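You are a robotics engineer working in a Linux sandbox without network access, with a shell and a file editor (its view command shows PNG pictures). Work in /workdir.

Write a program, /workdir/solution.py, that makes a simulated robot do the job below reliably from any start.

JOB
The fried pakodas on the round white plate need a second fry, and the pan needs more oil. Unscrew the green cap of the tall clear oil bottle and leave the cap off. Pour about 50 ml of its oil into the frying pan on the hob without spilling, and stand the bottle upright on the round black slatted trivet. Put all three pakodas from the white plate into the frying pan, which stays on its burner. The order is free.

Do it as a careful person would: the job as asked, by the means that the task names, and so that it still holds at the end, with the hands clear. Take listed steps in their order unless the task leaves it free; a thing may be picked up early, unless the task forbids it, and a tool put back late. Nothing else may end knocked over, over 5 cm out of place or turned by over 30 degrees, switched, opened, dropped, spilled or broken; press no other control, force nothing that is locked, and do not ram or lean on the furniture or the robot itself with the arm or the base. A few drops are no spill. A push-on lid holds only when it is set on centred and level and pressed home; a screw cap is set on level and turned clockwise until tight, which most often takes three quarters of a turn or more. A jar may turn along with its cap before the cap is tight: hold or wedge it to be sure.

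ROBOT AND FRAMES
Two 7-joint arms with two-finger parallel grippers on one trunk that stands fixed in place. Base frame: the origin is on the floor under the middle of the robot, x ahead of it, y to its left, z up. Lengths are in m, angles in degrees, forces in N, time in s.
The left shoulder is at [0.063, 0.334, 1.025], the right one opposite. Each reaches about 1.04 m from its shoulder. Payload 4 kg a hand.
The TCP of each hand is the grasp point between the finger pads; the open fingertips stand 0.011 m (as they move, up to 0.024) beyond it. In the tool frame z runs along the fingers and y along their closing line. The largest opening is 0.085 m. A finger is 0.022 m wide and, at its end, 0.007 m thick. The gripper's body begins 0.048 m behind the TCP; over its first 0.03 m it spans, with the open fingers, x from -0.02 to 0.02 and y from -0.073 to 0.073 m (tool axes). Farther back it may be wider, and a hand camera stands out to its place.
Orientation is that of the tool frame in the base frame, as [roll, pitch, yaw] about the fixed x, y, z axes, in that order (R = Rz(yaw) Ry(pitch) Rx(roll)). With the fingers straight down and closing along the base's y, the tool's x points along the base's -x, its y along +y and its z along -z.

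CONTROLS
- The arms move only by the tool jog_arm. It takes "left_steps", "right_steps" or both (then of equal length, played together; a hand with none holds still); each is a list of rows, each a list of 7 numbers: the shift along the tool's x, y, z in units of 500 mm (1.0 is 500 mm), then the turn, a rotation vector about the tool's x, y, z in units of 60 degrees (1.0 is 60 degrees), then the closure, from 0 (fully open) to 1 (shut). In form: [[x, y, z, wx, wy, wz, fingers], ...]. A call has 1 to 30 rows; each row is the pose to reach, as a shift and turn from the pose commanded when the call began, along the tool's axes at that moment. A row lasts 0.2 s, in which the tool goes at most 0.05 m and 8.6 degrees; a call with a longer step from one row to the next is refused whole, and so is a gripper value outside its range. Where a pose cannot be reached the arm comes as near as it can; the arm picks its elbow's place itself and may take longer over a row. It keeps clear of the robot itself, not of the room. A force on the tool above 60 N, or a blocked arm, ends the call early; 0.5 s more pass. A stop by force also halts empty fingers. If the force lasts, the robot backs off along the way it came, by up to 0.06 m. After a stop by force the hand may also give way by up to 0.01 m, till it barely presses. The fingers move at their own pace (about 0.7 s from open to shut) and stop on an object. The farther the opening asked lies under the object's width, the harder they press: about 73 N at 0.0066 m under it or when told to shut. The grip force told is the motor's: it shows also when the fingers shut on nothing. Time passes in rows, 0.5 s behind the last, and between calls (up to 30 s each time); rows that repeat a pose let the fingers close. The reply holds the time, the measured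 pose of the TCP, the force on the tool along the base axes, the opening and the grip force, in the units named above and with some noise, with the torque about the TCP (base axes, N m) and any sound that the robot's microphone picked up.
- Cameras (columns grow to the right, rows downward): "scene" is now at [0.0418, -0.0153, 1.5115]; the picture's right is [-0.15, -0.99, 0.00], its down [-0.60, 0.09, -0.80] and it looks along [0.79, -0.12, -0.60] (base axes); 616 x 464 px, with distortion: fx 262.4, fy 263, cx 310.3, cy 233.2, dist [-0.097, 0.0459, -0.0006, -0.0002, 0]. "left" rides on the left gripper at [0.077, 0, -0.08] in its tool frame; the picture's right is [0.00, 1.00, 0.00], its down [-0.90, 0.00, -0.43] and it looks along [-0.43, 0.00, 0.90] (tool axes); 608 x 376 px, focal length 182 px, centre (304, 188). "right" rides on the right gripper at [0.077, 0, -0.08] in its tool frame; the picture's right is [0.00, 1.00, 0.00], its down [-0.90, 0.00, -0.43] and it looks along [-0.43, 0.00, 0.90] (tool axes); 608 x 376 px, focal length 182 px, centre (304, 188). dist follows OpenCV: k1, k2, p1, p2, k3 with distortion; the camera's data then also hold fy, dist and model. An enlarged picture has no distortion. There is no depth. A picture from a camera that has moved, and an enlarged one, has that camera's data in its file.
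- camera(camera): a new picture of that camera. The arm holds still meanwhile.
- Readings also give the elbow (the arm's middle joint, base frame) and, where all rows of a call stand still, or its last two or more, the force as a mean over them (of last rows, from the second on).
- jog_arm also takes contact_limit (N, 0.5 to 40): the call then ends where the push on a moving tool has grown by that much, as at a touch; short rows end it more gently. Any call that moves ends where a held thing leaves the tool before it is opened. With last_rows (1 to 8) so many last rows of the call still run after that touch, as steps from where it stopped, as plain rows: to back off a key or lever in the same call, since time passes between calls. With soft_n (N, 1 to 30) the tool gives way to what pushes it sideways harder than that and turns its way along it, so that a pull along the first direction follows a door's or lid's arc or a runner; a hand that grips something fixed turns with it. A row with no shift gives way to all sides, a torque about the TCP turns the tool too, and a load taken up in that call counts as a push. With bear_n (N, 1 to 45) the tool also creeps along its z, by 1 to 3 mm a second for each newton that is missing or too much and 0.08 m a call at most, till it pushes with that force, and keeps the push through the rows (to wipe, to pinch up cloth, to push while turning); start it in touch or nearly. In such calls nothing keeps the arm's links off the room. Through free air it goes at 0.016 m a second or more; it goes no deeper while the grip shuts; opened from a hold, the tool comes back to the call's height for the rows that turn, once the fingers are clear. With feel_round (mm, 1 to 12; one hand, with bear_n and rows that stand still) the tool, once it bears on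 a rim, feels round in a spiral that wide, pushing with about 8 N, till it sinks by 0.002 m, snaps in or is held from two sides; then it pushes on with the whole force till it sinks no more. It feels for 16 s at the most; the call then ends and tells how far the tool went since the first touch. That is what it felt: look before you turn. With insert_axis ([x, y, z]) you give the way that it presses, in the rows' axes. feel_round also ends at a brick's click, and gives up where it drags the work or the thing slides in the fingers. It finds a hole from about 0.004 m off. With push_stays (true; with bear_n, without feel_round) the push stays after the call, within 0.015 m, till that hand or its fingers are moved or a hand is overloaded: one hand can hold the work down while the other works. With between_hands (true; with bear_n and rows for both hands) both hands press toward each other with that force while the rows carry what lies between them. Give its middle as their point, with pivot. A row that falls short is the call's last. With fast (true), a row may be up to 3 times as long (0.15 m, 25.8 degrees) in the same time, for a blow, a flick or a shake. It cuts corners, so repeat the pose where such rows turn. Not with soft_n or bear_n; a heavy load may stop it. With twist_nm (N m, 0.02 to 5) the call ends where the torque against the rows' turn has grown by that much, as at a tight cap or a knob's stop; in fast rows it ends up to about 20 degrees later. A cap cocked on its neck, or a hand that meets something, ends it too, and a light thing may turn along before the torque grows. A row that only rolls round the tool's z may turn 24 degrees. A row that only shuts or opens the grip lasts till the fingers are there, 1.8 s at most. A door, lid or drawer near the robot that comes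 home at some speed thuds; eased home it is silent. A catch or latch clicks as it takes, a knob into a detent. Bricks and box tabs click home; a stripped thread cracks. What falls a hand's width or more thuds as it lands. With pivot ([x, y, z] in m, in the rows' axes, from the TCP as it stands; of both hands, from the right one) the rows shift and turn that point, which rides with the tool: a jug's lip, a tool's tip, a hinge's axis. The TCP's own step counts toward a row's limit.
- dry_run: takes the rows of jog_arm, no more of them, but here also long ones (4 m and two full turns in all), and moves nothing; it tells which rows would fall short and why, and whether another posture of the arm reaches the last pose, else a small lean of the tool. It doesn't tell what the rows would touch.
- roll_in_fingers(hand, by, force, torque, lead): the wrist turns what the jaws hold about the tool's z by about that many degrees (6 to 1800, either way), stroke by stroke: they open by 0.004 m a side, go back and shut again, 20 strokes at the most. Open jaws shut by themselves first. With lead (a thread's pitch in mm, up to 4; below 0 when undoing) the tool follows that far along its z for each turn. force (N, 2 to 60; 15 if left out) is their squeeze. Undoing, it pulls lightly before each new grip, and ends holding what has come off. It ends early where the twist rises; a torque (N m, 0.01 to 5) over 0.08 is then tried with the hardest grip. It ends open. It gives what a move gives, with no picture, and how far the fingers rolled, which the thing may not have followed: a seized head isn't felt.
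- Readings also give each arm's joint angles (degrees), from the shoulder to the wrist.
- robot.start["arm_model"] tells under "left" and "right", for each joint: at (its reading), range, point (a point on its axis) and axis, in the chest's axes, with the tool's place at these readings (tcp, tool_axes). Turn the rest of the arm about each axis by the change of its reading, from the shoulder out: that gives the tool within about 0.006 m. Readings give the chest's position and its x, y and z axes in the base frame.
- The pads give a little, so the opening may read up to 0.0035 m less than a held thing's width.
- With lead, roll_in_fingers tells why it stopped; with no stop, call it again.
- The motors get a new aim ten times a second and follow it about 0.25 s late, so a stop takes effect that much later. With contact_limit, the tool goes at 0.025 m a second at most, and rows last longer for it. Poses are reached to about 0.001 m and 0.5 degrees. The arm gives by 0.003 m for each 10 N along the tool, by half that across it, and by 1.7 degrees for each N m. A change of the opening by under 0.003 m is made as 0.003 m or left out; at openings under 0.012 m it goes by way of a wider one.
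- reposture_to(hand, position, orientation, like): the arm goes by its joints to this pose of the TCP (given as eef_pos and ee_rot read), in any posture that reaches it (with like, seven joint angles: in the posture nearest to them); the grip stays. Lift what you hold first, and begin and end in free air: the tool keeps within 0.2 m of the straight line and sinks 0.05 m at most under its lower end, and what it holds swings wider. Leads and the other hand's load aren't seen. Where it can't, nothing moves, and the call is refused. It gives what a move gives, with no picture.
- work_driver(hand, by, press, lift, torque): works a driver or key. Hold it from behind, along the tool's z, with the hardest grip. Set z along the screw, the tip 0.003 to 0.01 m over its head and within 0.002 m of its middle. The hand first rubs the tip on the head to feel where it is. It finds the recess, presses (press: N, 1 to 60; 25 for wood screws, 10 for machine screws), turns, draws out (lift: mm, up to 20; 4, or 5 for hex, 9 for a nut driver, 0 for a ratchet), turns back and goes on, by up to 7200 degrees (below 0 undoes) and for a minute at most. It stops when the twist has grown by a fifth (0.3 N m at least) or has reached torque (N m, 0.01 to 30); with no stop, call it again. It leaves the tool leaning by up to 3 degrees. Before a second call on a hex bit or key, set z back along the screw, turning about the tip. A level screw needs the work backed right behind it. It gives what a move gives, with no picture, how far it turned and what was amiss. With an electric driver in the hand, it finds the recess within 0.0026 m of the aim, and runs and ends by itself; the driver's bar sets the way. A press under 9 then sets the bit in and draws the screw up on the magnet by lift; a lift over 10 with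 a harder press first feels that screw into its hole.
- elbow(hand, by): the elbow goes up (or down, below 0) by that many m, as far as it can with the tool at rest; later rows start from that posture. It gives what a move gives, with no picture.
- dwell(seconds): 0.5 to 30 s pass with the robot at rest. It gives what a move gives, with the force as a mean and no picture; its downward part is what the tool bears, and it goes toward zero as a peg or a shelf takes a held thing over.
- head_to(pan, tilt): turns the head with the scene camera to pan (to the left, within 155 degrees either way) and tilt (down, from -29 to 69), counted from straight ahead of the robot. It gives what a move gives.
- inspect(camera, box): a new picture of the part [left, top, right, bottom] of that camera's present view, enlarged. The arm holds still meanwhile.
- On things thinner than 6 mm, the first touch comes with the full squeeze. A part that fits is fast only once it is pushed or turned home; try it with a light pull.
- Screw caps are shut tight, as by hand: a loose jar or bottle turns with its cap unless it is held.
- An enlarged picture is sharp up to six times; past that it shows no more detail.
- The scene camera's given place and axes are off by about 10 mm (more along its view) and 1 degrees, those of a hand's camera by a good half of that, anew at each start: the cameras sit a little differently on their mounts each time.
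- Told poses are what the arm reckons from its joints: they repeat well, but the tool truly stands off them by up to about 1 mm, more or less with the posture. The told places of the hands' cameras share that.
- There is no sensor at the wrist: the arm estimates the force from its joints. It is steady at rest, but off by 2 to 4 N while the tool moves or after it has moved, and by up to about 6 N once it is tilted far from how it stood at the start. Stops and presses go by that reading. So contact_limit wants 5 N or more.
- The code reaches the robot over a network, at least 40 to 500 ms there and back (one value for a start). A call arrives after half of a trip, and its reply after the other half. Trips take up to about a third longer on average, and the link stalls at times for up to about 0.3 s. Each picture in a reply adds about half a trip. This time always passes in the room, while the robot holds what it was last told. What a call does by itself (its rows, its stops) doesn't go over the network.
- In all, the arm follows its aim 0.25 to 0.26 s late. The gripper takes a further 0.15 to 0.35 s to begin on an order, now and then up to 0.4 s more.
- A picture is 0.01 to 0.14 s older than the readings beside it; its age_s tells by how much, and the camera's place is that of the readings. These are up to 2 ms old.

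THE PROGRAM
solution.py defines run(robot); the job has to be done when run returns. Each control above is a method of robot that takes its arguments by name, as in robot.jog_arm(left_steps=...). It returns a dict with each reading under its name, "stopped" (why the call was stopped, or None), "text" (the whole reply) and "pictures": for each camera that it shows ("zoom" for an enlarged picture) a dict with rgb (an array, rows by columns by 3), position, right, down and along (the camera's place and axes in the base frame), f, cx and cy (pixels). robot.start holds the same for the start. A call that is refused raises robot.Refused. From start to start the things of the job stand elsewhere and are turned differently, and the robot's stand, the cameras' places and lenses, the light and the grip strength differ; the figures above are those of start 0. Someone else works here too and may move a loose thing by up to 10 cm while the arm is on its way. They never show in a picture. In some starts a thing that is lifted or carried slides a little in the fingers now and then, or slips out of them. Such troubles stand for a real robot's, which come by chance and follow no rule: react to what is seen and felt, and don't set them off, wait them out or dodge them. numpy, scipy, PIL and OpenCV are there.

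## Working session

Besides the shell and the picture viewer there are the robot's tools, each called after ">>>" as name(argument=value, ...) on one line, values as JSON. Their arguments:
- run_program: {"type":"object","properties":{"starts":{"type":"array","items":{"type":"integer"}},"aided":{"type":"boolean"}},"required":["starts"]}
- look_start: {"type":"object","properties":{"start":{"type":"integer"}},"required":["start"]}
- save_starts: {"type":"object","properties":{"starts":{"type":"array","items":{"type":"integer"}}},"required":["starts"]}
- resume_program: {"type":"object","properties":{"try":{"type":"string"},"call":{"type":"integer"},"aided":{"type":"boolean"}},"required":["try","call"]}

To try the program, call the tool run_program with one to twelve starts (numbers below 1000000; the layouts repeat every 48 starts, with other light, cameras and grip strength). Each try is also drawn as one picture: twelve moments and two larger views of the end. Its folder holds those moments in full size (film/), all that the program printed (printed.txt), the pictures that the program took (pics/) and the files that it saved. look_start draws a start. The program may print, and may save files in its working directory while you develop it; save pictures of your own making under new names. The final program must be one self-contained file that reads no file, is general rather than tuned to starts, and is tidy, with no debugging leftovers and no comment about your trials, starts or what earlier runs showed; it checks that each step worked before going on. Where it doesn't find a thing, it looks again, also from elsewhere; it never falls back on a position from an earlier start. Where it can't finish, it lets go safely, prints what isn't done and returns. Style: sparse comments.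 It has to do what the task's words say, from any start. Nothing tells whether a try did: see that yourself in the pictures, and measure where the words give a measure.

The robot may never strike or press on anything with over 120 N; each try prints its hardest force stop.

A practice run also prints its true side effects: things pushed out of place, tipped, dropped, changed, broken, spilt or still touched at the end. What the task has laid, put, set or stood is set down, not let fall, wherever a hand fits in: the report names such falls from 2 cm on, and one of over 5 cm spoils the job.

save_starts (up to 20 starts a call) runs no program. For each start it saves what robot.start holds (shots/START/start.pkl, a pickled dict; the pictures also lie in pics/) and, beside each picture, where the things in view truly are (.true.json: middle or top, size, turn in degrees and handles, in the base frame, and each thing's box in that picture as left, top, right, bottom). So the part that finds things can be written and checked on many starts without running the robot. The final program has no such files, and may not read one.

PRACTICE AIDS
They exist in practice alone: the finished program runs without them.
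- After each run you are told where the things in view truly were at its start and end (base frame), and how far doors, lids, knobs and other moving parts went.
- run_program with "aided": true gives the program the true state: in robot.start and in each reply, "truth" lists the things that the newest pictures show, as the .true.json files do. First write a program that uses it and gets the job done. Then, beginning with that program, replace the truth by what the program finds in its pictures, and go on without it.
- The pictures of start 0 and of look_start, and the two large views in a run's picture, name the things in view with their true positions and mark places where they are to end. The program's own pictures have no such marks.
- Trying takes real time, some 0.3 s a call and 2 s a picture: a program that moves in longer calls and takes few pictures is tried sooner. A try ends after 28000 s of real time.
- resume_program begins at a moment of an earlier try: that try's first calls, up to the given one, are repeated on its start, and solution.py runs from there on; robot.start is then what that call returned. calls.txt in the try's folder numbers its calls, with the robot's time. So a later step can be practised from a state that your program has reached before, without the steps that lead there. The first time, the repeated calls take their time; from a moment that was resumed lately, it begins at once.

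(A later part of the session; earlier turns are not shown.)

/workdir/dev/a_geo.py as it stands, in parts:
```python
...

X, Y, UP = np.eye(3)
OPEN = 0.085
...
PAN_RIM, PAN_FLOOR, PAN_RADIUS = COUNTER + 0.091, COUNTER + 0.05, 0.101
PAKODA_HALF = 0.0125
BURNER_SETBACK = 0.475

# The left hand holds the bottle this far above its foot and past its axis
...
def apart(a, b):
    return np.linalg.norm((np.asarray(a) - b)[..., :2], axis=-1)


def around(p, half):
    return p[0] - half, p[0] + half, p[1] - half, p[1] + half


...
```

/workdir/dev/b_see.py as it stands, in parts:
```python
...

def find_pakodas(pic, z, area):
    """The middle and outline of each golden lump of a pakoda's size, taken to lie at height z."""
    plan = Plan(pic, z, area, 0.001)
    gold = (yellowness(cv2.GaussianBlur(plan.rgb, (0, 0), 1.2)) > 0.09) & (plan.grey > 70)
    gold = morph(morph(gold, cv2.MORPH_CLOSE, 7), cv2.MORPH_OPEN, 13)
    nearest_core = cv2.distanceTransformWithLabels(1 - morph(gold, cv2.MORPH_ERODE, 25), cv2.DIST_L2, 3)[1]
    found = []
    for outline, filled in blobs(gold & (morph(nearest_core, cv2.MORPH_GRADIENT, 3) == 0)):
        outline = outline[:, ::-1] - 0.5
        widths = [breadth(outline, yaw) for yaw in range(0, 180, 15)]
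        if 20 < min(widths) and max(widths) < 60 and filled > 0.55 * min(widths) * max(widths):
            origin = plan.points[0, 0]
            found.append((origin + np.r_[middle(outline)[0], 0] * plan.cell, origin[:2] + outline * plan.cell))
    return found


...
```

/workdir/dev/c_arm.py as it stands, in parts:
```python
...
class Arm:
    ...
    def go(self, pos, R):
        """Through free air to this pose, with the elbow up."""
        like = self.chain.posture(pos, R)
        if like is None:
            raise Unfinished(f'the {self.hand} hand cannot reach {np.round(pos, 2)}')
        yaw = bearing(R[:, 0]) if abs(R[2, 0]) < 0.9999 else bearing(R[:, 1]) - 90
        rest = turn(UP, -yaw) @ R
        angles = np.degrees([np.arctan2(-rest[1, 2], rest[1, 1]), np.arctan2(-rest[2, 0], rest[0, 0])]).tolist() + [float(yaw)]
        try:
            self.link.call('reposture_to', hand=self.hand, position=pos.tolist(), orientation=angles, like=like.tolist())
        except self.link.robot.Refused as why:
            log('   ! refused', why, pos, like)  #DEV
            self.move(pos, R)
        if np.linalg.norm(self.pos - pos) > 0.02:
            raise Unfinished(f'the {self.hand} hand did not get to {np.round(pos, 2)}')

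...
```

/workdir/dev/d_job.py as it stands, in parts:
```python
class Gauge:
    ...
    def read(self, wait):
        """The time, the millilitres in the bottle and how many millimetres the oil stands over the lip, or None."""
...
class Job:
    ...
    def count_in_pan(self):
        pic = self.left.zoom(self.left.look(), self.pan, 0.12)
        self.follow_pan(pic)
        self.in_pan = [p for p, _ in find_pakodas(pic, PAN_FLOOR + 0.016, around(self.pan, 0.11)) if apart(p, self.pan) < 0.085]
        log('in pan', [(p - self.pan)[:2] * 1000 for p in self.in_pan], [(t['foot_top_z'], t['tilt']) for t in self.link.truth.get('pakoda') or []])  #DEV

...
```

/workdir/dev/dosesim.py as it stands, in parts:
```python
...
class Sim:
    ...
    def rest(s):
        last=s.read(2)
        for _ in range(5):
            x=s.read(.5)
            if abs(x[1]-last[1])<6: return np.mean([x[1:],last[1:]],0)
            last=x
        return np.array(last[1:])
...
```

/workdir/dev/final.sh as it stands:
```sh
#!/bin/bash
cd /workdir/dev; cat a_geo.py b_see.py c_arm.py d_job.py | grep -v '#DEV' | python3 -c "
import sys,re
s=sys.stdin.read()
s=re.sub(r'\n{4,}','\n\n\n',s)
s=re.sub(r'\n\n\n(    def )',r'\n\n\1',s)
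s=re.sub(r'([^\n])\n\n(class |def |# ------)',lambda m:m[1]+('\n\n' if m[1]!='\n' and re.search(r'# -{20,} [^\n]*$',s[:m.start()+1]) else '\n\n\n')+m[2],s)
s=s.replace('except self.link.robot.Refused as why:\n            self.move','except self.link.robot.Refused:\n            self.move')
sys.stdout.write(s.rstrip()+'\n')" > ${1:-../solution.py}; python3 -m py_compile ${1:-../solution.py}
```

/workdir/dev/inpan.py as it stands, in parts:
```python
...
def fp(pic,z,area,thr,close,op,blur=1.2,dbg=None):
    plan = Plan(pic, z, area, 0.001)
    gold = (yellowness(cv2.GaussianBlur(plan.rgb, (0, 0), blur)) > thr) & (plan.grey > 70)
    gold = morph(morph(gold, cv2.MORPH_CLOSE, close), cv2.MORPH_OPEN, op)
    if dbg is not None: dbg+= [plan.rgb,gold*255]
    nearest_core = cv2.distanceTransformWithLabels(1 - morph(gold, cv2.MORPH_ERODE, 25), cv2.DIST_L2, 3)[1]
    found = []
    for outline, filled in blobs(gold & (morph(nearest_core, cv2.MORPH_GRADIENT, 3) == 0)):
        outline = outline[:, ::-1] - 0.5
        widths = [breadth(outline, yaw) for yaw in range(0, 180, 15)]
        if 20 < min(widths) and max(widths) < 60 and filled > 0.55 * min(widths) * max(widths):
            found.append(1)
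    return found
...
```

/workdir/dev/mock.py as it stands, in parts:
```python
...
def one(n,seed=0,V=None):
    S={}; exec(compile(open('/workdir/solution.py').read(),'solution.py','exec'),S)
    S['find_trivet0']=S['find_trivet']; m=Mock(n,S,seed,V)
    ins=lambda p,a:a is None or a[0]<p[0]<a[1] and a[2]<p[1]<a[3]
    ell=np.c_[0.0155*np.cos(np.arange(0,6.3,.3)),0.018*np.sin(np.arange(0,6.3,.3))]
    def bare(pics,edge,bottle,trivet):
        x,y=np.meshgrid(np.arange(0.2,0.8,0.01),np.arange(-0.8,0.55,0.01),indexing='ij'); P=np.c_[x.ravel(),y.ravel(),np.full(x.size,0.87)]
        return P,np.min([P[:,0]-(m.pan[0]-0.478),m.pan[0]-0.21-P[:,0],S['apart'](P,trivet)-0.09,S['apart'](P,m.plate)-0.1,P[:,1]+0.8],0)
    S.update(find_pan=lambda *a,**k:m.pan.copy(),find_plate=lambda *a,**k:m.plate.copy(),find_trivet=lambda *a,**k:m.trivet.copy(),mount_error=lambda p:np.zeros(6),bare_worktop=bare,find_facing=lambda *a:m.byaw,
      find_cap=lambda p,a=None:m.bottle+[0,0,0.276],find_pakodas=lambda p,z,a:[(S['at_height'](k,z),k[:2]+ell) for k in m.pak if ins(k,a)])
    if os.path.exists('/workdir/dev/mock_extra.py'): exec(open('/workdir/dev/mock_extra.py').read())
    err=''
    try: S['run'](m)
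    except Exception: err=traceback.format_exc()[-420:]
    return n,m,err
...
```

View /tmp/m2.png

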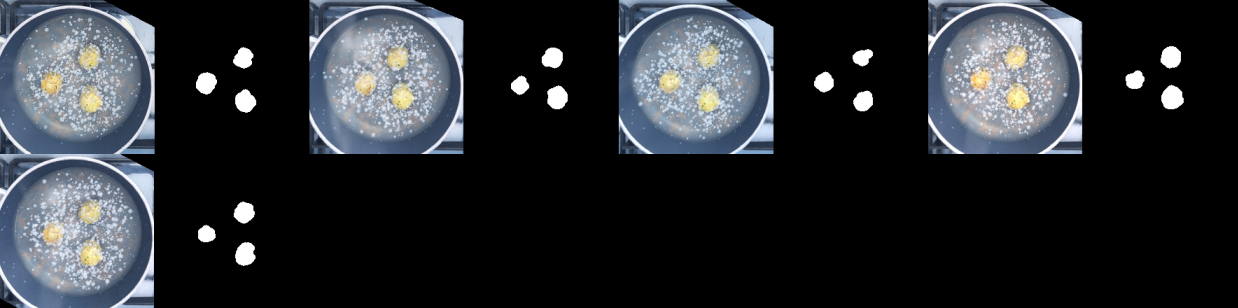

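```bash
cd /workdir/dev; python3 - <<'EOF'
def sub(f,a,b):
    s=open(f).read(); assert s.count(a)==1,(f,a,s.count(a)); open(f,'w').write(s.replace(a,b))
sub('b_see.py','''def find_pakodas(pic, z, area):
    """The middle and outline of each golden lump of a pakoda's size, taken to lie at height z."""''','''def find_pakodas(pic, z, area, core=25):
    """The middle and outline of each golden lump of a pakoda's size, taken to lie at height z.

    Lumps that touch are told apart where they join by less than core millimetres.
    """''')
sub('b_see.py',"cv2.MORPH_ERODE, 25)","cv2.MORPH_ERODE, core)")
sub('d_job.py',"""        self.in_pan = [p for p, _ in find_pakodas(pic, PAN_FLOOR + 0.016, around(self.pan, 0.11)) if apart(p, self.pan) < 0.085]
""","""        found = find_pakodas(pic, PAN_FLOOR + 0.016, around(self.pan, 0.11), core=17)
        self.in_pan = [p for p, _ in found if apart(p, self.pan) < 0.085]
""")
sub('c_arm.py',"""        angles = np.degrees([np.arctan2(-rest[1, 2], rest[1, 1]), np.arctan2(-rest[2, 0], rest[0, 0])]).tolist() + [float(yaw)]
""","""        roll, pitch = np.degrees([np.arctan2(-rest[1, 2], rest[1, 1]), np.arctan2(-rest[2, 0], rest[0, 0])])
        angles = [float(roll), float(pitch), float(yaw)]
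""")
sub('a_geo.py',"X, Y, UP = np.eye(3)","Y, UP = np.eye(3)[1:]")
sub('a_geo.py',"BURNER_SETBACK = 0.475\n","BURNER_SETBACK = 0.475  # from the worktop's front edge\n")
sub('mock.py',"find_pakodas=lambda p,z,a:","find_pakodas=lambda p,z,a,core=0:")
EOF
cat >> inpan.py <<'EOF'
e=[len([p for p,_ in find_pakodas(p,PAN_FLOOR+0.016,around(pan,0.11),core=17) if apart(p,pan)<0.085])-k for s,k,p,pan in C]
print('core17',len(e),sum(x<0 for x in e),sum(x>0 for x in e))
EOF
python3 inpan.py | tail -1; ./final.sh; python3 lint.py ../solution.py; grep -n "\bX\b" mock.py mock_extra.py | grep "S\[" ; timeout 500 python3 mock.py 34 35 2>&1 | tail; sed -n 485,545p ../solution.py; tail -32 ../solution.py
```

```text
core17 68 0 0
left 927     def fit_to_open(self, p):
left 980             if arm.axes[2, 2] < -0.999 and self.fit_to_open(self.cap):
34 t 450 after pour 87 calls 332 pics 121 V0 417 poured 53.2 inpan 3 off 0.001  
35 t 521 after pour 87 calls 325 pics 116 V0 470 poured 57.5 inpan 3 off 0.000  
Poured about 56 ml of oil.
Poured about 55 ml of oil.
    return points[::2, ::2].reshape(-1, 3), room[::2, ::2].ravel()


# ---------------------------------------------------------------- the robot

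class Link:
    def __init__(self, robot):
        self.robot = robot
        self.now = robot.start

    def call(self, name, **args):
        reply = getattr(self.robot, name)(**args)
        if 'left_eef_pos' in reply:
            self.now = reply
        return reply

    def picture(self, camera):
        return self.call('camera', camera=camera)['pictures'][camera]


class Arm:
    def __init__(self, link, hand):
        start = link.robot.start
        self.link, self.hand = link, hand
        self.chain = Chain(start['arm_model'][hand], np.array(start['chest position']), start['chest axes'])
        self.asked = OPEN
        self.mount = np.zeros(6)

    def reading(self, name):
        return self.link.now[f'{self.hand}_{name}']

    @property
    def pos(self):
        return np.array(self.reading('eef_pos'))

    @property
    def axes(self):
        return Rot.from_euler('xyz', self.reading('ee_rot'), degrees=True).as_matrix()

    @property
    def width(self):
        return self.reading('grip_width')

    @property
    def squeeze(self):
        return self.reading('gripper_force')

    def yaw_to(self, p):
        return bearing(p - self.chain.shoulder)

    def reaches(self, pos, R):
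        return self.chain.posture(pos, R) is not None

    def go(self, pos, R):
        """Through free air to this pose, with the elbow up."""
        like = self.chain.posture(pos, R)
        if like is None:
            raise Unfinished(f'the {self.hand} hand cannot reach {np.round(pos, 2)}')
        yaw = bearing(R[:, 0]) if abs(R[2, 0]) < 0.9999 else bearing(R[:, 1]) - 90
        rest = turn(UP, -yaw) @ R
        roll, pitch = np.degrees([np.arctan2(-rest[1, 2], rest[1, 1]), np.arctan2(-rest[2, 0], rest[0, 0])])
        arm.move(arm.pos + 0.07 * back, step=0.006)
        arm.move(pos + 0.15 * back + 0.05 * UP, R)
        upright = find_facing(arm.zoom(arm.look(), foot + 0.09 * UP, 0.075), foot) is not None
        if not upright:
            raise Unfinished('the bottle is not seen to stand where it was put')

    # -- giving up

    def let_go(self, arm):
        """Set down whatever this hand still holds, open it and draw it back."""
        if arm.asked == OPEN:
            return
        if arm.squeeze > HOLD / 2 and arm.width > 0.01:
            arm.feel_to(at_height(arm.pos, COUNTER))
        arm.grip(OPEN)
        arm.move(arm.pos - 0.08 * arm.axes[:, 2], step=0.01)


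def run(robot):
    job = Job(robot)
    if not job.attempt('the whole job', job.survey):
        return
    job.attempt('putting the three pakodas into the pan', job.move_pakodas)
    if job.attempt('opening the bottle, pouring and standing it on the trivet', job.open_bottle):
        carried = job.attempt('taking the bottle to the pan and pouring', job.carry_to_pan)
        job.attempt('putting the cap down', job.put_cap_down)
        if carried:
            job.attempt('pouring 50 ml of oil', job.pour)
        if not job.attempt('standing the bottle on the trivet', job.stand_on_trivet) and job.bottle_held:
            job.attempt('standing the bottle on the worktop instead', job.stand_on_worktop)
    for arm in (job.right, job.left):
        job.attempt(f'clearing the {arm.hand} hand', lambda: job.let_go(arm))
```

>>> run_program(starts=[966,967,981,994,995,997,998,999,1001,1002,1004,1006])

```text
start 966: the program ran to its end; ended at 556 s after 303 calls; force stops 0; side effects: frying pan was pushed out of place; picture: runs/037_start966/film.png
truly, at the start (base frame, m): sunflower oil bottle middle [0.647, -0.511, 1.006], turned -68.0 degrees; frying pan middle [0.854, -0.176, 0.948], turned -114.0 degrees; trivet top [0.595, -0.267, 0.888], turned -177.0 degrees; pakoda middle [0.535, 0.22, 0.889], turned -90.0 degrees; pakoda middle [0.535, 0.14, 0.888], turned -90.0 degrees; pakoda middle [0.6, 0.18, 0.889], turned -90.0 degrees; lid middle [0.647, -0.511, 1.137], turned -68.0 degrees; side plate middle [0.56, 0.18, 0.88], turned -90.0 degrees
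truly, at the end (base frame, m): sunflower oil bottle middle [0.593, -0.261, 1.024], turned -66.0 degrees; frying pan middle [0.978, -0.061, 0.952], turned -133.0 degrees; trivet middle [0.595, -0.267, 0.879], turned -177.0 degrees; side plate middle [0.56, 0.18, 0.88], turned -90.0 degrees; large burner cap middle [0.876, -0.087, 0.905], turned -90.0 degrees; front left knob middle [0.738, -0.4, 0.904], turned to 160.0 degrees (shut 0.0, open 160.0); lid middle [0.49, -0.472, 0.879], turned 111.0 degrees; large burner crown middle [0.876, -0.087, 0.895], turned -90.0 degrees; back left knob middle [0.738, -0.478, 0.904], turned to 0.0 degrees (shut 0.0, open 160.0)
truly, parts that move: front left knob turns from 0 (shut) to 160 (open) degrees: 160 at the start, 160 to 160 on the way, 160 at the end; back left knob turns from 0 (shut) to 160 (open) degrees: 0 at the start, 0 to 0 on the way, 0 at the end; middle knob turns from 0 (shut) to 160 (open) degrees: 0 at the start, 0 to 0 on the way, 0 at the end; top drawer slides from 0 (shut) to 475 (open) mm: 0 at the start, 0 to 0 on the way, 0 at the end; left hob cupboard door turns from 0 (shut) to 108 (open) degrees: 0 at the start, 0 to 0 on the way, 0 at the end; front right knob turns from 0 (shut) to 160 (open) degrees: 0 at the start, 0 to 0 on the way, 0 at the end; back right knob turns from 0 (shut) to 160 (open) degrees: 0 at the start, 0 to 0 on the way, 0 at the end
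Not done: pouring 50 ml of oil (the oil in the bottle is not to be seen)

start 967: the program ran to its end; ended at 533 s after 369 calls; force stops 0; side effects: none; picture: runs/037_start967/film.png
truly, at the start (base frame, m): sunflower oil bottle middle [0.509, -0.381, 1.006], turned 179.0 degrees; frying pan middle [0.754, -0.126, 0.948], turned -114.0 degrees; trivet top [0.483, -0.07, 0.888], turned 155.0 degrees; pakoda middle [0.435, 0.27, 0.889], turned -90.0 degrees; pakoda middle [0.435, 0.19, 0.888], turned -90.0 degrees; pakoda middle [0.5, 0.23, 0.889], turned -90.0 degrees; lid middle [0.509, -0.381, 1.137], turned 179.0 degrees; trivet middle [0.483, -0.07, 0.879], turned 155.0 degrees; side plate middle [0.46, 0.23, 0.88], turned -90.0 degrees
truly, at the end (base frame, m): sunflower oil bottle middle [0.481, -0.069, 1.024], turned -161.0 degrees; frying pan middle [0.754, -0.126, 0.948], turned -114.0 degrees; pakoda middle [0.76, -0.034, 0.933], turned -24.0 degrees; pakoda middle [0.821, -0.033, 0.932], turned -20.0 degrees; pakoda middle [0.792, -0.086, 0.932], turned -31.0 degrees; trivet middle [0.483, -0.07, 0.879], turned 155.0 degrees; side plate middle [0.459, 0.23, 0.88], turned -89.0 degrees; lid middle [0.509, -0.381, 0.879], turned -4.0 degrees; large burner cap middle [0.776, -0.037, 0.905], turned -90.0 degrees; large burner crown middle [0.776, -0.037, 0.895], turned -90.0 degrees; back left knob middle [0.638, -0.428, 0.904], turned to 0.0 degrees (shut 0.0, open 160.0); front left knob middle [0.638, -0.35, 0.904], turned to 160.0 degrees (shut 0.0, open 160.0); middle knob middle [0.638, -0.506, 0.904], turned to 0.0 degrees (shut 0.0, open 160.0); back right knob middle [0.638, -0.584, 0.904], turned to 0.0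 degrees (shut 0.0, open 160.0)
truly, parts that move: back left knob turns from 0 (shut) to 160 (open) degrees: 0 at the start, 0 to 0 on the way, 0 at the end; front left knob turns from 0 (shut) to 160 (open) degrees: 160 at the start, 160 to 160 on the way, 160 at the end; middle knob turns from 0 (shut) to 160 (open) degrees: 0 at the start, 0 to 0 on the way, 0 at the end; back right knob turns from 0 (shut) to 160 (open) degrees: 0 at the start, 0 to 0 on the way, 0 at the end; top drawer slides from 0 (shut) to 475 (open) mm: 0 at the start, 0 to 0 on the way, 0 at the end; left hob cupboard door turns from 0 (shut) to 108 (open) degrees: 0 at the start, 0 to 0 on the way, 0 at the end; front right knob turns from 0 (shut) to 160 (open) degrees: 0 at the start, 0 to 0 on the way, 0 at the end
Poured about 49 ml of oil.

start 981: the program ran to its end; ended at 605 s after 354 calls; force stops 0; side effects: none; picture: runs/037_start981/film.png
truly, at the start (base frame, m): sunflower oil bottle middle [0.346, -0.367, 1.006], turned 167.0 degrees; frying pan middle [0.754, -0.176, 0.948], turned -114.0 degrees; trivet top [0.452, -0.158, 0.888], turned -174.0 degrees; pakoda middle [0.435, 0.22, 0.889], turned -90.0 degrees; pakoda middle [0.435, 0.14, 0.888], turned -90.0 degrees; pakoda middle [0.5, 0.18, 0.889], turned -90.0 degrees; lid middle [0.346, -0.367, 1.137], turned 167.0 degrees; trivet middle [0.452, -0.158, 0.879], turned -174.0 degrees; side plate middle [0.46, 0.18, 0.88], turned -90.0 degrees
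truly, at the end (base frame, m): sunflower oil bottle middle [0.452, -0.157, 1.024], turned -172.0 degrees; frying pan middle [0.754, -0.176, 0.948], turned -114.0 degrees; pakoda middle [0.758, -0.081, 0.933], turned -25.0 degrees; pakoda middle [0.822, -0.085, 0.932], turned -22.0 degrees; pakoda middle [0.79, -0.136, 0.932], turned -34.0 degrees; trivet middle [0.452, -0.158, 0.879], turned -174.0 degrees; side plate middle [0.46, 0.18, 0.88], turned -90.0 degrees; lid middle [0.347, -0.369, 0.879], turned -13.0 degrees; large burner cap middle [0.776, -0.087, 0.905], turned -90.0 degrees; large burner crown middle [0.776, -0.087, 0.895], turned -90.0 degrees; front left knob middle [0.638, -0.4, 0.904], turned to 160.0 degrees (shut 0.0, open 160.0); back left knob middle [0.638, -0.478, 0.904], turned to 0.0 degrees (shut 0.0, open 160.0); middle knob middle [0.638, -0.556, 0.904], turned to 0.0 degrees (shut 0.0, open 160.0)
truly, parts that move: front left knob turns from 0 (shut) to 160 (open) degrees: 160 at the start, 160 to 160 on the way, 160 at the end; back left knob turns from 0 (shut) to 160 (open) degrees: 0 at the start, 0 to 0 on the way, 0 at the end; middle knob turns from 0 (shut) to 160 (open) degrees: 0 at the start, 0 to 0 on the way, 0 at the end; back right knob turns from 0 (shut) to 160 (open) degrees: 0 at the start, 0 to 0 on the way, 0 at the end; top drawer slides from 0 (shut) to 475 (open) mm: 0 at the start, 0 to 0 on the way, 0 at the end; left hob cupboard door turns from 0 (shut) to 108 (open) degrees: 0 at the start, 0 to 0 on the way, 0 at the end
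Poured about 52 ml of oil.

start 994: the program ran to its end; ended at 620 s after 333 calls; force stops 0; side effects: none; picture: runs/037_start994/film.png
truly, at the start (base frame, m): sunflower oil bottle middle [0.505, -0.45, 1.006], turned -98.0 degrees; frying pan middle [0.804, -0.176, 0.948], turned -114.0 degrees; trivet top [0.523, -0.173, 0.888], turned 170.0 degrees; pakoda middle [0.485, 0.22, 0.889], turned -90.0 degrees; pakoda middle [0.485, 0.14, 0.888], turned -90.0 degrees; pakoda middle [0.55, 0.18, 0.889], turned -90.0 degrees; lid middle [0.505, -0.45, 1.137], turned -98.0 degrees; side plate middle [0.51, 0.18, 0.88], turned -90.0 degrees; trivet middle [0.523, -0.173, 0.879], turned 170.0 degrees
truly, at the end (base frame, m): sunflower oil bottle middle [0.525, -0.175, 1.024], turned -74.0 degrees; frying pan middle [0.804, -0.176, 0.948], turned -114.0 degrees; pakoda middle [0.811, -0.081, 0.933], turned -21.0 degrees; pakoda middle [0.869, -0.082, 0.932], turned -16.0 degrees; pakoda middle [0.848, -0.135, 0.932], turned -28.0 degrees; trivet middle [0.523, -0.173, 0.879], turned 170.0 degrees; side plate middle [0.51, 0.18, 0.88], turned -90.0 degrees; lid middle [0.504, -0.452, 0.879], turned 86.0 degrees; large burner cap middle [0.826, -0.087, 0.905], turned -90.0 degrees; large burner crown middle [0.826, -0.087, 0.895], turned -90.0 degrees; front left knob middle [0.688, -0.4, 0.904], turned to 160.0 degrees (shut 0.0, open 160.0); back left knob middle [0.688, -0.478, 0.904], turned to 0.0 degrees (shut 0.0, open 160.0); middle knob middle [0.688, -0.556, 0.904], turned to 0.0 degrees (shut 0.0, open 160.0)
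truly, parts that move: front left knob turns from 0 (shut) to 160 (open) degrees: 160 at the start, 160 to 160 on the way, 160 at the end; back left knob turns from 0 (shut) to 160 (open) degrees: 0 at the start, 0 to 0 on the way, 0 at the end; middle knob turns from 0 (shut) to 160 (open) degrees: 0 at the start, 0 to 0 on the way, 0 at the end; top drawer slides from 0 (shut) to 475 (open) mm: 0 at the start, 0 to 0 on the way, 0 at the end; left hob cupboard door turns from 0 (shut) to 108 (open) degrees: 0 at the start, 0 to 0 on the way, 0 at the end; back right knob turns from 0 (shut) to 160 (open) degrees: 0 at the start, 0 to 0 on the way, 0 at the end; front right knob turns from 0 (shut) to 160 (open) degrees: 0 at the start, 0 to 0 on the way, 0 at the end
Poured about 49 ml of oil.

start 995: the program ran to its end; ended at 691 s after 354 calls; force stops 0; side effects: none; picture: runs/037_start995/film.png
truly, at the start (base frame, m): sunflower oil bottle middle [0.548, -0.304, 1.006], turned 172.0 degrees; frying pan middle [0.804, -0.126, 0.948], turned -114.0 degrees; trivet top [0.544, -0.055, 0.888], turned 138.0 degrees; pakoda middle [0.485, 0.27, 0.889], turned -90.0 degrees; pakoda middle [0.485, 0.19, 0.888], turned -90.0 degrees; pakoda middle [0.55, 0.23, 0.889], turned -90.0 degrees; lid middle [0.548, -0.304, 1.137], turned 172.0 degrees; side plate middle [0.51, 0.23, 0.88], turned -90.0 degrees; trivet middle [0.544, -0.055, 0.879], turned 138.0 degrees
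truly, at the end (base frame, m): sunflower oil bottle middle [0.542, -0.056, 1.024], turned -164.0 degrees; frying pan middle [0.804, -0.126, 0.948], turned -114.0 degrees; pakoda middle [0.808, -0.033, 0.933], turned -21.0 degrees; pakoda middle [0.868, -0.031, 0.932], turned -13.0 degrees; pakoda middle [0.845, -0.085, 0.932], turned -29.0 degrees; trivet middle [0.544, -0.055, 0.879], turned 138.0 degrees; side plate middle [0.51, 0.23, 0.88], turned -90.0 degrees; lid middle [0.508, -0.3, 0.879], turned -7.0 degrees; large burner cap middle [0.826, -0.037, 0.905], turned -90.0 degrees; large burner crown middle [0.826, -0.037, 0.895], turned -90.0 degrees; back left knob middle [0.688, -0.428, 0.904], turned to 0.0 degrees (shut 0.0, open 160.0); front left knob middle [0.688, -0.35, 0.904], turned to 160.0 degrees (shut 0.0, open 160.0); middle knob middle [0.688, -0.506, 0.904], turned to 0.0 degrees (shut 0.0, open 160.0)
truly, parts that move: back left knob turns from 0 (shut) to 160 (open) degrees: 0 at the start, 0 to 0 on the way, 0 at the end; front left knob turns from 0 (shut) to 160 (open) degrees: 160 at the start, 160 to 160 on the way, 160 at the end; middle knob turns from 0 (shut) to 160 (open) degrees: 0 at the start, 0 to 0 on the way, 0 at the end; back right knob turns from 0 (shut) to 160 (open) degrees: 0 at the start, 0 to 0 on the way, 0 at the end; top drawer slides from 0 (shut) to 475 (open) mm: 0 at the start, 0 to 0 on the way, 0 at the end; left hob cupboard door turns from 0 (shut) to 108 (open) degrees: 0 at the start, 0 to 0 on the way, 0 at the end; front right knob turns from 0 (shut) to 160 (open) degrees: 0 at the start, 0 to 0 on the way, 0 at the end
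Poured about 51 ml of oil.

start 997: the program ran to its end; ended at 566 s after 409 calls; force stops 0; side effects: none; picture: runs/037_start997/film.png
truly, at the start (base frame, m): sunflower oil bottle middle [0.406, -0.429, 1.006], turned 47.0 degrees; frying pan middle [0.754, -0.076, 0.948], turned -114.0 degrees; trivet top [0.458, -0.196, 0.888], turned -127.0 degrees; pakoda middle [0.435, 0.32, 0.889], turned -90.0 degrees; pakoda middle [0.435, 0.24, 0.888], turned -90.0 degrees; pakoda middle [0.5, 0.28, 0.889], turned -90.0 degrees; lid middle [0.406, -0.429, 1.137], turned 47.0 degrees; trivet middle [0.458, -0.196, 0.879], turned -127.0 degrees; side plate middle [0.46, 0.28, 0.88], turned -90.0 degrees
truly, at the end (base frame, m): sunflower oil bottle middle [0.458, -0.197, 1.024], turned 21.0 degrees; frying pan middle [0.754, -0.076, 0.948], turned -114.0 degrees; pakoda middle [0.758, 0.015, 0.933], turned -21.0 degrees; pakoda middle [0.819, 0.02, 0.932], turned -18.0 degrees; pakoda middle [0.795, -0.036, 0.932], turned -29.0 degrees; trivet middle [0.458, -0.196, 0.879], turned -127.0 degrees; lid middle [0.406, -0.429, 0.879], turned -132.0 degrees; front left knob middle [0.638, -0.3, 0.904], turned to 160.0 degrees (shut 0.0, open 160.0); side plate middle [0.46, 0.28, 0.88], turned -90.0 degrees; middle knob middle [0.638, -0.456, 0.904], turned to 0.0 degrees (shut 0.0, open 160.0); large burner cap middle [0.776, 0.013, 0.905], turned -90.0 degrees; back left knob middle [0.638, -0.378, 0.904], turned to 0.0 degrees (shut 0.0, open 160.0); large burner crown middle [0.776, 0.013, 0.895], turned -90.0 degrees; back right knob middle [0.638, -0.534, 0.904], turned to 0.0 degrees (shut 0.0, open 160.0); front right knob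 middle [0.638, -0.612, 0.904], turned to 0.0 degrees (shut 0.0, open 160.0)
truly, parts that move: middle knob turns from 0 (shut) to 160 (open) degrees: 0 at the start, 0 to 0 on the way, 0 at the end; back left knob turns from 0 (shut) to 160 (open) degrees: 0 at the start, 0 to 0 on the way, 0 at the end; back right knob turns from 0 (shut) to 160 (open) degrees: 0 at the start, 0 to 0 on the way, 0 at the end; front left knob turns from 0 (shut) to 160 (open) degrees: 160 at the start, 160 to 160 on the way, 160 at the end; front right knob turns from 0 (shut) to 160 (open) degrees: 0 at the start, 0 to 0 on the way, 0 at the end; top drawer slides from 0 (shut) to 475 (open) mm: 0 at the start, 0 to 0 on the way, 0 at the end; left hob cupboard door turns from 0 (shut) to 108 (open) degrees: 0 at the start, 0 to 0 on the way, 0 at the end
Poured about 50 ml of oil.

start 998: the program ran to its end; ended at 532 s after 368 calls; force stops 0; side effects: none; picture: runs/037_start998/film.png
truly, at the start (base frame, m): sunflower oil bottle middle [0.569, -0.38, 1.006], turned -136.0 degrees; frying pan middle [0.854, -0.126, 0.948], turned -114.0 degrees; trivet top [0.505, -0.086, 0.888], turned -114.0 degrees; pakoda middle [0.535, 0.27, 0.889], turned -90.0 degrees; pakoda middle [0.535, 0.19, 0.888], turned -90.0 degrees; pakoda middle [0.6, 0.23, 0.889], turned -90.0 degrees; lid middle [0.569, -0.38, 1.137], turned -136.0 degrees; trivet middle [0.505, -0.086, 0.879], turned -114.0 degrees; side plate middle [0.56, 0.23, 0.88], turned -90.0 degrees
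truly, at the end (base frame, m): sunflower oil bottle middle [0.507, -0.086, 1.024], turned -159.0 degrees; frying pan middle [0.854, -0.126, 0.948], turned -114.0 degrees; pakoda middle [0.857, -0.032, 0.933], turned -18.0 degrees; pakoda middle [0.919, -0.031, 0.932], turned -8.0 degrees; pakoda middle [0.901, -0.083, 0.932], turned -22.0 degrees; trivet middle [0.505, -0.086, 0.879], turned -114.0 degrees; side plate middle [0.56, 0.23, 0.88], turned -90.0 degrees; lid middle [0.466, -0.327, 0.888], turned 14.0 degrees
truly, parts that move: front left knob turns from 0 (shut) to 160 (open) degrees: 160 at the start, 160 to 160 on the way, 160 at the end; back left knob turns from 0 (shut) to 160 (open) degrees: 0 at the start, 0 to 0 on the way, 0 at the end; middle knob turns from 0 (shut) to 160 (open) degrees: 0 at the start, 0 to 0 on the way, 0 at the end; back right knob turns from 0 (shut) to 160 (open) degrees: 0 at the start, 0 to 0 on the way, 0 at the end; top drawer slides from 0 (shut) to 475 (open) mm: 0 at the start, 0 to 0 on the way, 0 at the end; left hob cupboard door turns from 0 (shut) to 108 (open) degrees: 0 at the start, 0 to 0 on the way, 0 at the end; front right knob turns from 0 (shut) to 160 (open) degrees: 0 at the start, 0 to 0 on the way, 0 at the end
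Not done: putting the cap down (it has slipped out of the hand)
Poured about 50 ml of oil.

start 999: the program ran to its end; ended at 630 s after 391 calls; force stops 0; side effects: none; picture: runs/037_start999/film.png
truly, at the start (base frame, m): sunflower oil bottle middle [0.402, -0.227, 1.006], turned -111.0 degrees; frying pan middle [0.804, -0.126, 0.948], turned -114.0 degrees; trivet top [0.525, -0.036, 0.888], turned -34.0 degrees; pakoda middle [0.485, 0.27, 0.889], turned -90.0 degrees; pakoda middle [0.485, 0.19, 0.888], turned -90.0 degrees; pakoda middle [0.55, 0.23, 0.889], turned -90.0 degrees; lid middle [0.402, -0.227, 1.137], turned -111.0 degrees; side plate middle [0.51, 0.23, 0.88], turned -90.0 degrees; trivet middle [0.525, -0.036, 0.879], turned -34.0 degrees
truly, at the end (base frame, m): sunflower oil bottle middle [0.525, -0.034, 1.024], turned -72.0 degrees; frying pan middle [0.804, -0.126, 0.948], turned -114.0 degrees; trivet top [0.525, -0.036, 0.888], turned -34.0 degrees; pakoda middle [0.809, -0.033, 0.933], turned -22.0 degrees; pakoda middle [0.844, -0.085, 0.932], turned -12.0 degrees; pakoda middle [0.877, -0.035, 0.932], turned -59.0 degrees; side plate middle [0.51, 0.23, 0.88], turned -90.0 degrees; trivet middle [0.525, -0.036, 0.879], turned -34.0 degrees; lid middle [0.402, -0.229, 0.879], turned 68.0 degrees; large burner cap middle [0.826, -0.037, 0.905], turned -90.0 degrees; large burner crown middle [0.826, -0.037, 0.895], turned -90.0 degrees; back left knob middle [0.688, -0.428, 0.904], turned to 0.0 degrees (shut 0.0, open 160.0); front left knob middle [0.688, -0.35, 0.904], turned to 160.0 degrees (shut 0.0, open 160.0); middle knob middle [0.688, -0.506, 0.904], turned to 0.0 degrees (shut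 0.0, open 160.0)
truly, parts that move: back left knob turns from 0 (shut) to 160 (open) degrees: 0 at the start, 0 to 0 on the way, 0 at the end; front left knob turns from 0 (shut) to 160 (open) degrees: 160 at the start, 160 to 160 on the way, 160 at the end; middle knob turns from 0 (shut) to 160 (open) degrees: 0 at the start, 0 to 0 on the way, 0 at the end; back right knob turns from 0 (shut) to 160 (open) degrees: 0 at the start, 0 to 0 on the way, 0 at the end; top drawer slides from 0 (shut) to 475 (open) mm: 0 at the start, 0 to 0 on the way, 0 at the end; left hob cupboard door turns from 0 (shut) to 108 (open) degrees: 0 at the start, 0 to 0 on the way, 0 at the end
Poured about 49 ml of oil.

start 1001: the program ran to its end; ended at 586 s after 377 calls; force stops 0; side effects: none; picture: runs/037_start1001/film.png
truly, at the start (base frame, m): sunflower oil bottle middle [0.49, -0.344, 1.006], turned -46.0 degrees; frying pan middle [0.854, -0.126, 0.948], turned -114.0 degrees; trivet top [0.608, -0.061, 0.888], turned 7.0 degrees; pakoda middle [0.535, 0.27, 0.889], turned -90.0 degrees; pakoda middle [0.535, 0.19, 0.888], turned -90.0 degrees; pakoda middle [0.6, 0.23, 0.889], turned -90.0 degrees; lid middle [0.49, -0.344, 1.137], turned -46.0 degrees; side plate middle [0.56, 0.23, 0.88], turned -90.0 degrees
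truly, at the end (base frame, m): sunflower oil bottle middle [0.61, -0.062, 1.024], turned -68.0 degrees; frying pan middle [0.854, -0.126, 0.948], turned -114.0 degrees; pakoda middle [0.862, -0.033, 0.933], turned -16.0 degrees; pakoda middle [0.917, -0.029, 0.932], turned -8.0 degrees; pakoda middle [0.899, -0.084, 0.932], turned -23.0 degrees; trivet middle [0.608, -0.061, 0.879], turned 7.0 degrees; side plate middle [0.559, 0.23, 0.88], turned -90.0 degrees; large burner cap middle [0.876, -0.037, 0.905], turned -90.0 degrees; lid middle [0.489, -0.346, 0.879], turned 131.0 degrees; large burner crown middle [0.876, -0.037, 0.895], turned -90.0 degrees; batter bowl middle [0.83, 0.405, 0.911], turned -90.0 degrees
truly, parts that move: front left knob turns from 0 (shut) to 160 (open) degrees: 160 at the start, 160 to 160 on the way, 160 at the end; back left knob turns from 0 (shut) to 160 (open) degrees: 0 at the start, 0 to 0 on the way, 0 at the end; middle knob turns from 0 (shut) to 160 (open) degrees: 0 at the start, 0 to 0 on the way, 0 at the end; back right knob turns from 0 (shut) to 160 (open) degrees: 0 at the start, 0 to 0 on the way, 0 at the end; top drawer slides from 0 (shut) to 475 (open) mm: 0 at the start, 0 to 0 on the way, 0 at the end; left hob cupboard door turns from 0 (shut) to 108 (open) degrees: 0 at the start, 0 to 0 on the way, 0 at the end; front right knob turns from 0 (shut) to 160 (open) degrees: 0 at the start, 0 to 0 on the way, 0 at the end
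Poured about 54 ml of oil.

start 1002: the program ran to its end; ended at 531 s after 347 calls; force stops 0; side effects: none; picture: runs/037_start1002/film.png
truly, at the start (base frame, m): sunflower oil bottle middle [0.5, -0.472, 1.006], turned -44.0 degrees; frying pan middle [0.804, -0.176, 0.948], turned -114.0 degrees; trivet top [0.434, -0.068, 0.888], turned -178.0 degrees; pakoda middle [0.485, 0.22, 0.889], turned -90.0 degrees; pakoda middle [0.485, 0.14, 0.888], turned -90.0 degrees; pakoda middle [0.55, 0.18, 0.889], turned -90.0 degrees; lid middle [0.5, -0.472, 1.137], turned -44.0 degrees; trivet middle [0.434, -0.068, 0.879], turned -178.0 degrees; side plate middle [0.51, 0.18, 0.88], turned -90.0 degrees
truly, at the end (base frame, m): sunflower oil bottle middle [0.432, -0.069, 1.024], turned -80.0 degrees; frying pan middle [0.804, -0.176, 0.948], turned -114.0 degrees; pakoda middle [0.811, -0.082, 0.933], turned -21.0 degrees; pakoda middle [0.868, -0.082, 0.932], turned -15.0 degrees; pakoda middle [0.845, -0.136, 0.932], turned -38.0 degrees; trivet middle [0.434, -0.068, 0.879], turned -178.0 degrees; side plate middle [0.51, 0.18, 0.88], turned -90.0 degrees; lid middle [0.5, -0.473, 0.879], turned 136.0 degrees; front left knob middle [0.688, -0.4, 0.904], turned to 160.0 degrees (shut 0.0, open 160.0); back left knob middle [0.688, -0.478, 0.904], turned to 0.0 degrees (shut 0.0, open 160.0); middle knob middle [0.688, -0.556, 0.904], turned to 0.0 degrees (shut 0.0, open 160.0)
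truly, parts that move: front left knob turns from 0 (shut) to 160 (open) degrees: 160 at the start, 160 to 160 on the way, 160 at the end; back left knob turns from 0 (shut) to 160 (open) degrees: 0 at the start, 0 to 0 on the way, 0 at the end; middle knob turns from 0 (shut) to 160 (open) degrees: 0 at the start, 0 to 0 on the way, 0 at the end; top drawer slides from 0 (shut) to 475 (open) mm: 0 at the start, 0 to 0 on the way, 0 at the end; left hob cupboard door turns from 0 (shut) to 108 (open) degrees: 0 at the start, 0 to 0 on the way, 0 at the end; back right knob turns from 0 (shut) to 160 (open) degrees: 0 at the start, 0 to 0 on the way, 0 at the end; front right knob turns from 0 (shut) to 160 (open) degrees: 0 at the start, 0 to 0 on the way, 0 at the end
Poured about 49 ml of oil.

start 1004: the program ran to its end; ended at 547 s after 388 calls; force stops 0; side effects: none; picture: runs/037_start1004/film.png
truly, at the start (base frame, m): sunflower oil bottle middle [0.407, -0.449, 1.006], turned 114.0 degrees; frying pan middle [0.804, -0.126, 0.948], turned -114.0 degrees; trivet top [0.449, -0.05, 0.888], turned -41.0 degrees; pakoda middle [0.485, 0.27, 0.889], turned -90.0 degrees; pakoda middle [0.485, 0.19, 0.888], turned -90.0 degrees; pakoda middle [0.55, 0.23, 0.889], turned -90.0 degrees; lid middle [0.407, -0.449, 1.137], turned 114.0 degrees; trivet middle [0.449, -0.05, 0.879], turned -41.0 degrees; side plate middle [0.51, 0.23, 0.88], turned -90.0 degrees
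truly, at the end (base frame, m): sunflower oil bottle middle [0.449, -0.048, 1.024], turned 100.0 degrees; frying pan middle [0.804, -0.126, 0.948], turned -114.0 degrees; pakoda middle [0.807, -0.034, 0.933], turned -20.0 degrees; pakoda middle [0.866, -0.031, 0.932], turned -18.0 degrees; pakoda middle [0.843, -0.085, 0.932], turned -29.0 degrees; trivet middle [0.449, -0.05, 0.879], turned -41.0 degrees; side plate middle [0.508, 0.229, 0.88], turned -91.0 degrees; lid middle [0.417, -0.455, 0.879], turned -69.0 degrees; back left knob middle [0.688, -0.428, 0.904], turned to 0.0 degrees (shut 0.0, open 160.0); front left knob middle [0.688, -0.35, 0.904], turned to 160.0 degrees (shut 0.0, open 160.0); middle knob middle [0.688, -0.506, 0.904], turned to 0.0 degrees (shut 0.0, open 160.0); large burner cap middle [0.826, -0.037, 0.905], turned -90.0 degrees
truly, parts that move: back left knob turns from 0 (shut) to 160 (open) degrees: 0 at the start, 0 to 0 on the way, 0 at the end; front left knob turns from 0 (shut) to 160 (open) degrees: 160 at the start, 160 to 160 on the way, 160 at the end; middle knob turns from 0 (shut) to 160 (open) degrees: 0 at the start, 0 to 0 on the way, 0 at the end; back right knob turns from 0 (shut) to 160 (open) degrees: 0 at the start, 0 to 0 on the way, 0 at the end; top drawer slides from 0 (shut) to 475 (open) mm: 0 at the start, 0 to 0 on the way, 0 at the end; left hob cupboard door turns from 0 (shut) to 108 (open) degrees: 0 at the start, 0 to 0 on the way, 0 at the end; front right knob turns from 0 (shut) to 160 (open) degrees: 0 at the start, 0 to 0 on the way, 0 at the end
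Poured about 50 ml of oil.

start 1006: the program ran to its end; ended at 522 s after 378 calls; force stops 0; side effects: none; picture: runs/037_start1006/film.png
truly, at the start (base frame, m): sunflower oil bottle middle [0.459, -0.324, 1.006], turned 83.0 degrees; frying pan middle [0.854, -0.076, 0.948], turned -114.0 degrees; trivet top [0.499, 0.01, 0.888], turned 65.0 degrees; pakoda middle [0.535, 0.32, 0.889], turned -90.0 degrees; pakoda middle [0.535, 0.24, 0.888], turned -90.0 degrees; pakoda middle [0.6, 0.28, 0.889], turned -90.0 degrees; lid middle [0.459, -0.324, 1.137], turned 83.0 degrees; trivet middle [0.499, 0.01, 0.879], turned 65.0 degrees
truly, at the end (base frame, m): sunflower oil bottle middle [0.498, 0.009, 1.024], turned 106.0 degrees; frying pan middle [0.854, -0.076, 0.948], turned -114.0 degrees; trivet top [0.499, 0.01, 0.888], turned 65.0 degrees; pakoda middle [0.853, 0.014, 0.933], turned -14.0 degrees; pakoda middle [0.915, 0.02, 0.932], turned -14.0 degrees; pakoda middle [0.9, -0.035, 0.932], turned -21.0 degrees; trivet middle [0.499, 0.01, 0.879], turned 65.0 degrees; side plate middle [0.559, 0.279, 0.88], turned -91.0 degrees; lid middle [0.456, -0.322, 0.879], turned -100.0 degrees
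truly, parts that move: front left knob turns from 0 (shut) to 160 (open) degrees: 160 at the start, 160 to 160 on the way, 160 at the end; back left knob turns from 0 (shut) to 160 (open) degrees: 0 at the start, 0 to 0 on the way, 0 at the end; middle knob turns from 0 (shut) to 160 (open) degrees: 0 at the start, 0 to 0 on the way, 0 at the end; back right knob turns from 0 (shut) to 160 (open) degrees: 0 at the start, 0 to 0 on the way, 0 at the end; top drawer slides from 0 (shut) to 475 (open) mm: 0 at the start, 0 to 0 on the way, 0 at the end; left hob cupboard door turns from 0 (shut) to 108 (open) degrees: 0 at the start, 0 to 0 on the way, 0 at the end; front right knob turns from 0 (shut) to 160 (open) degrees: 0 at the start, 0 to 0 on the way, 0 at the end
Poured about 56 ml of oil.
```

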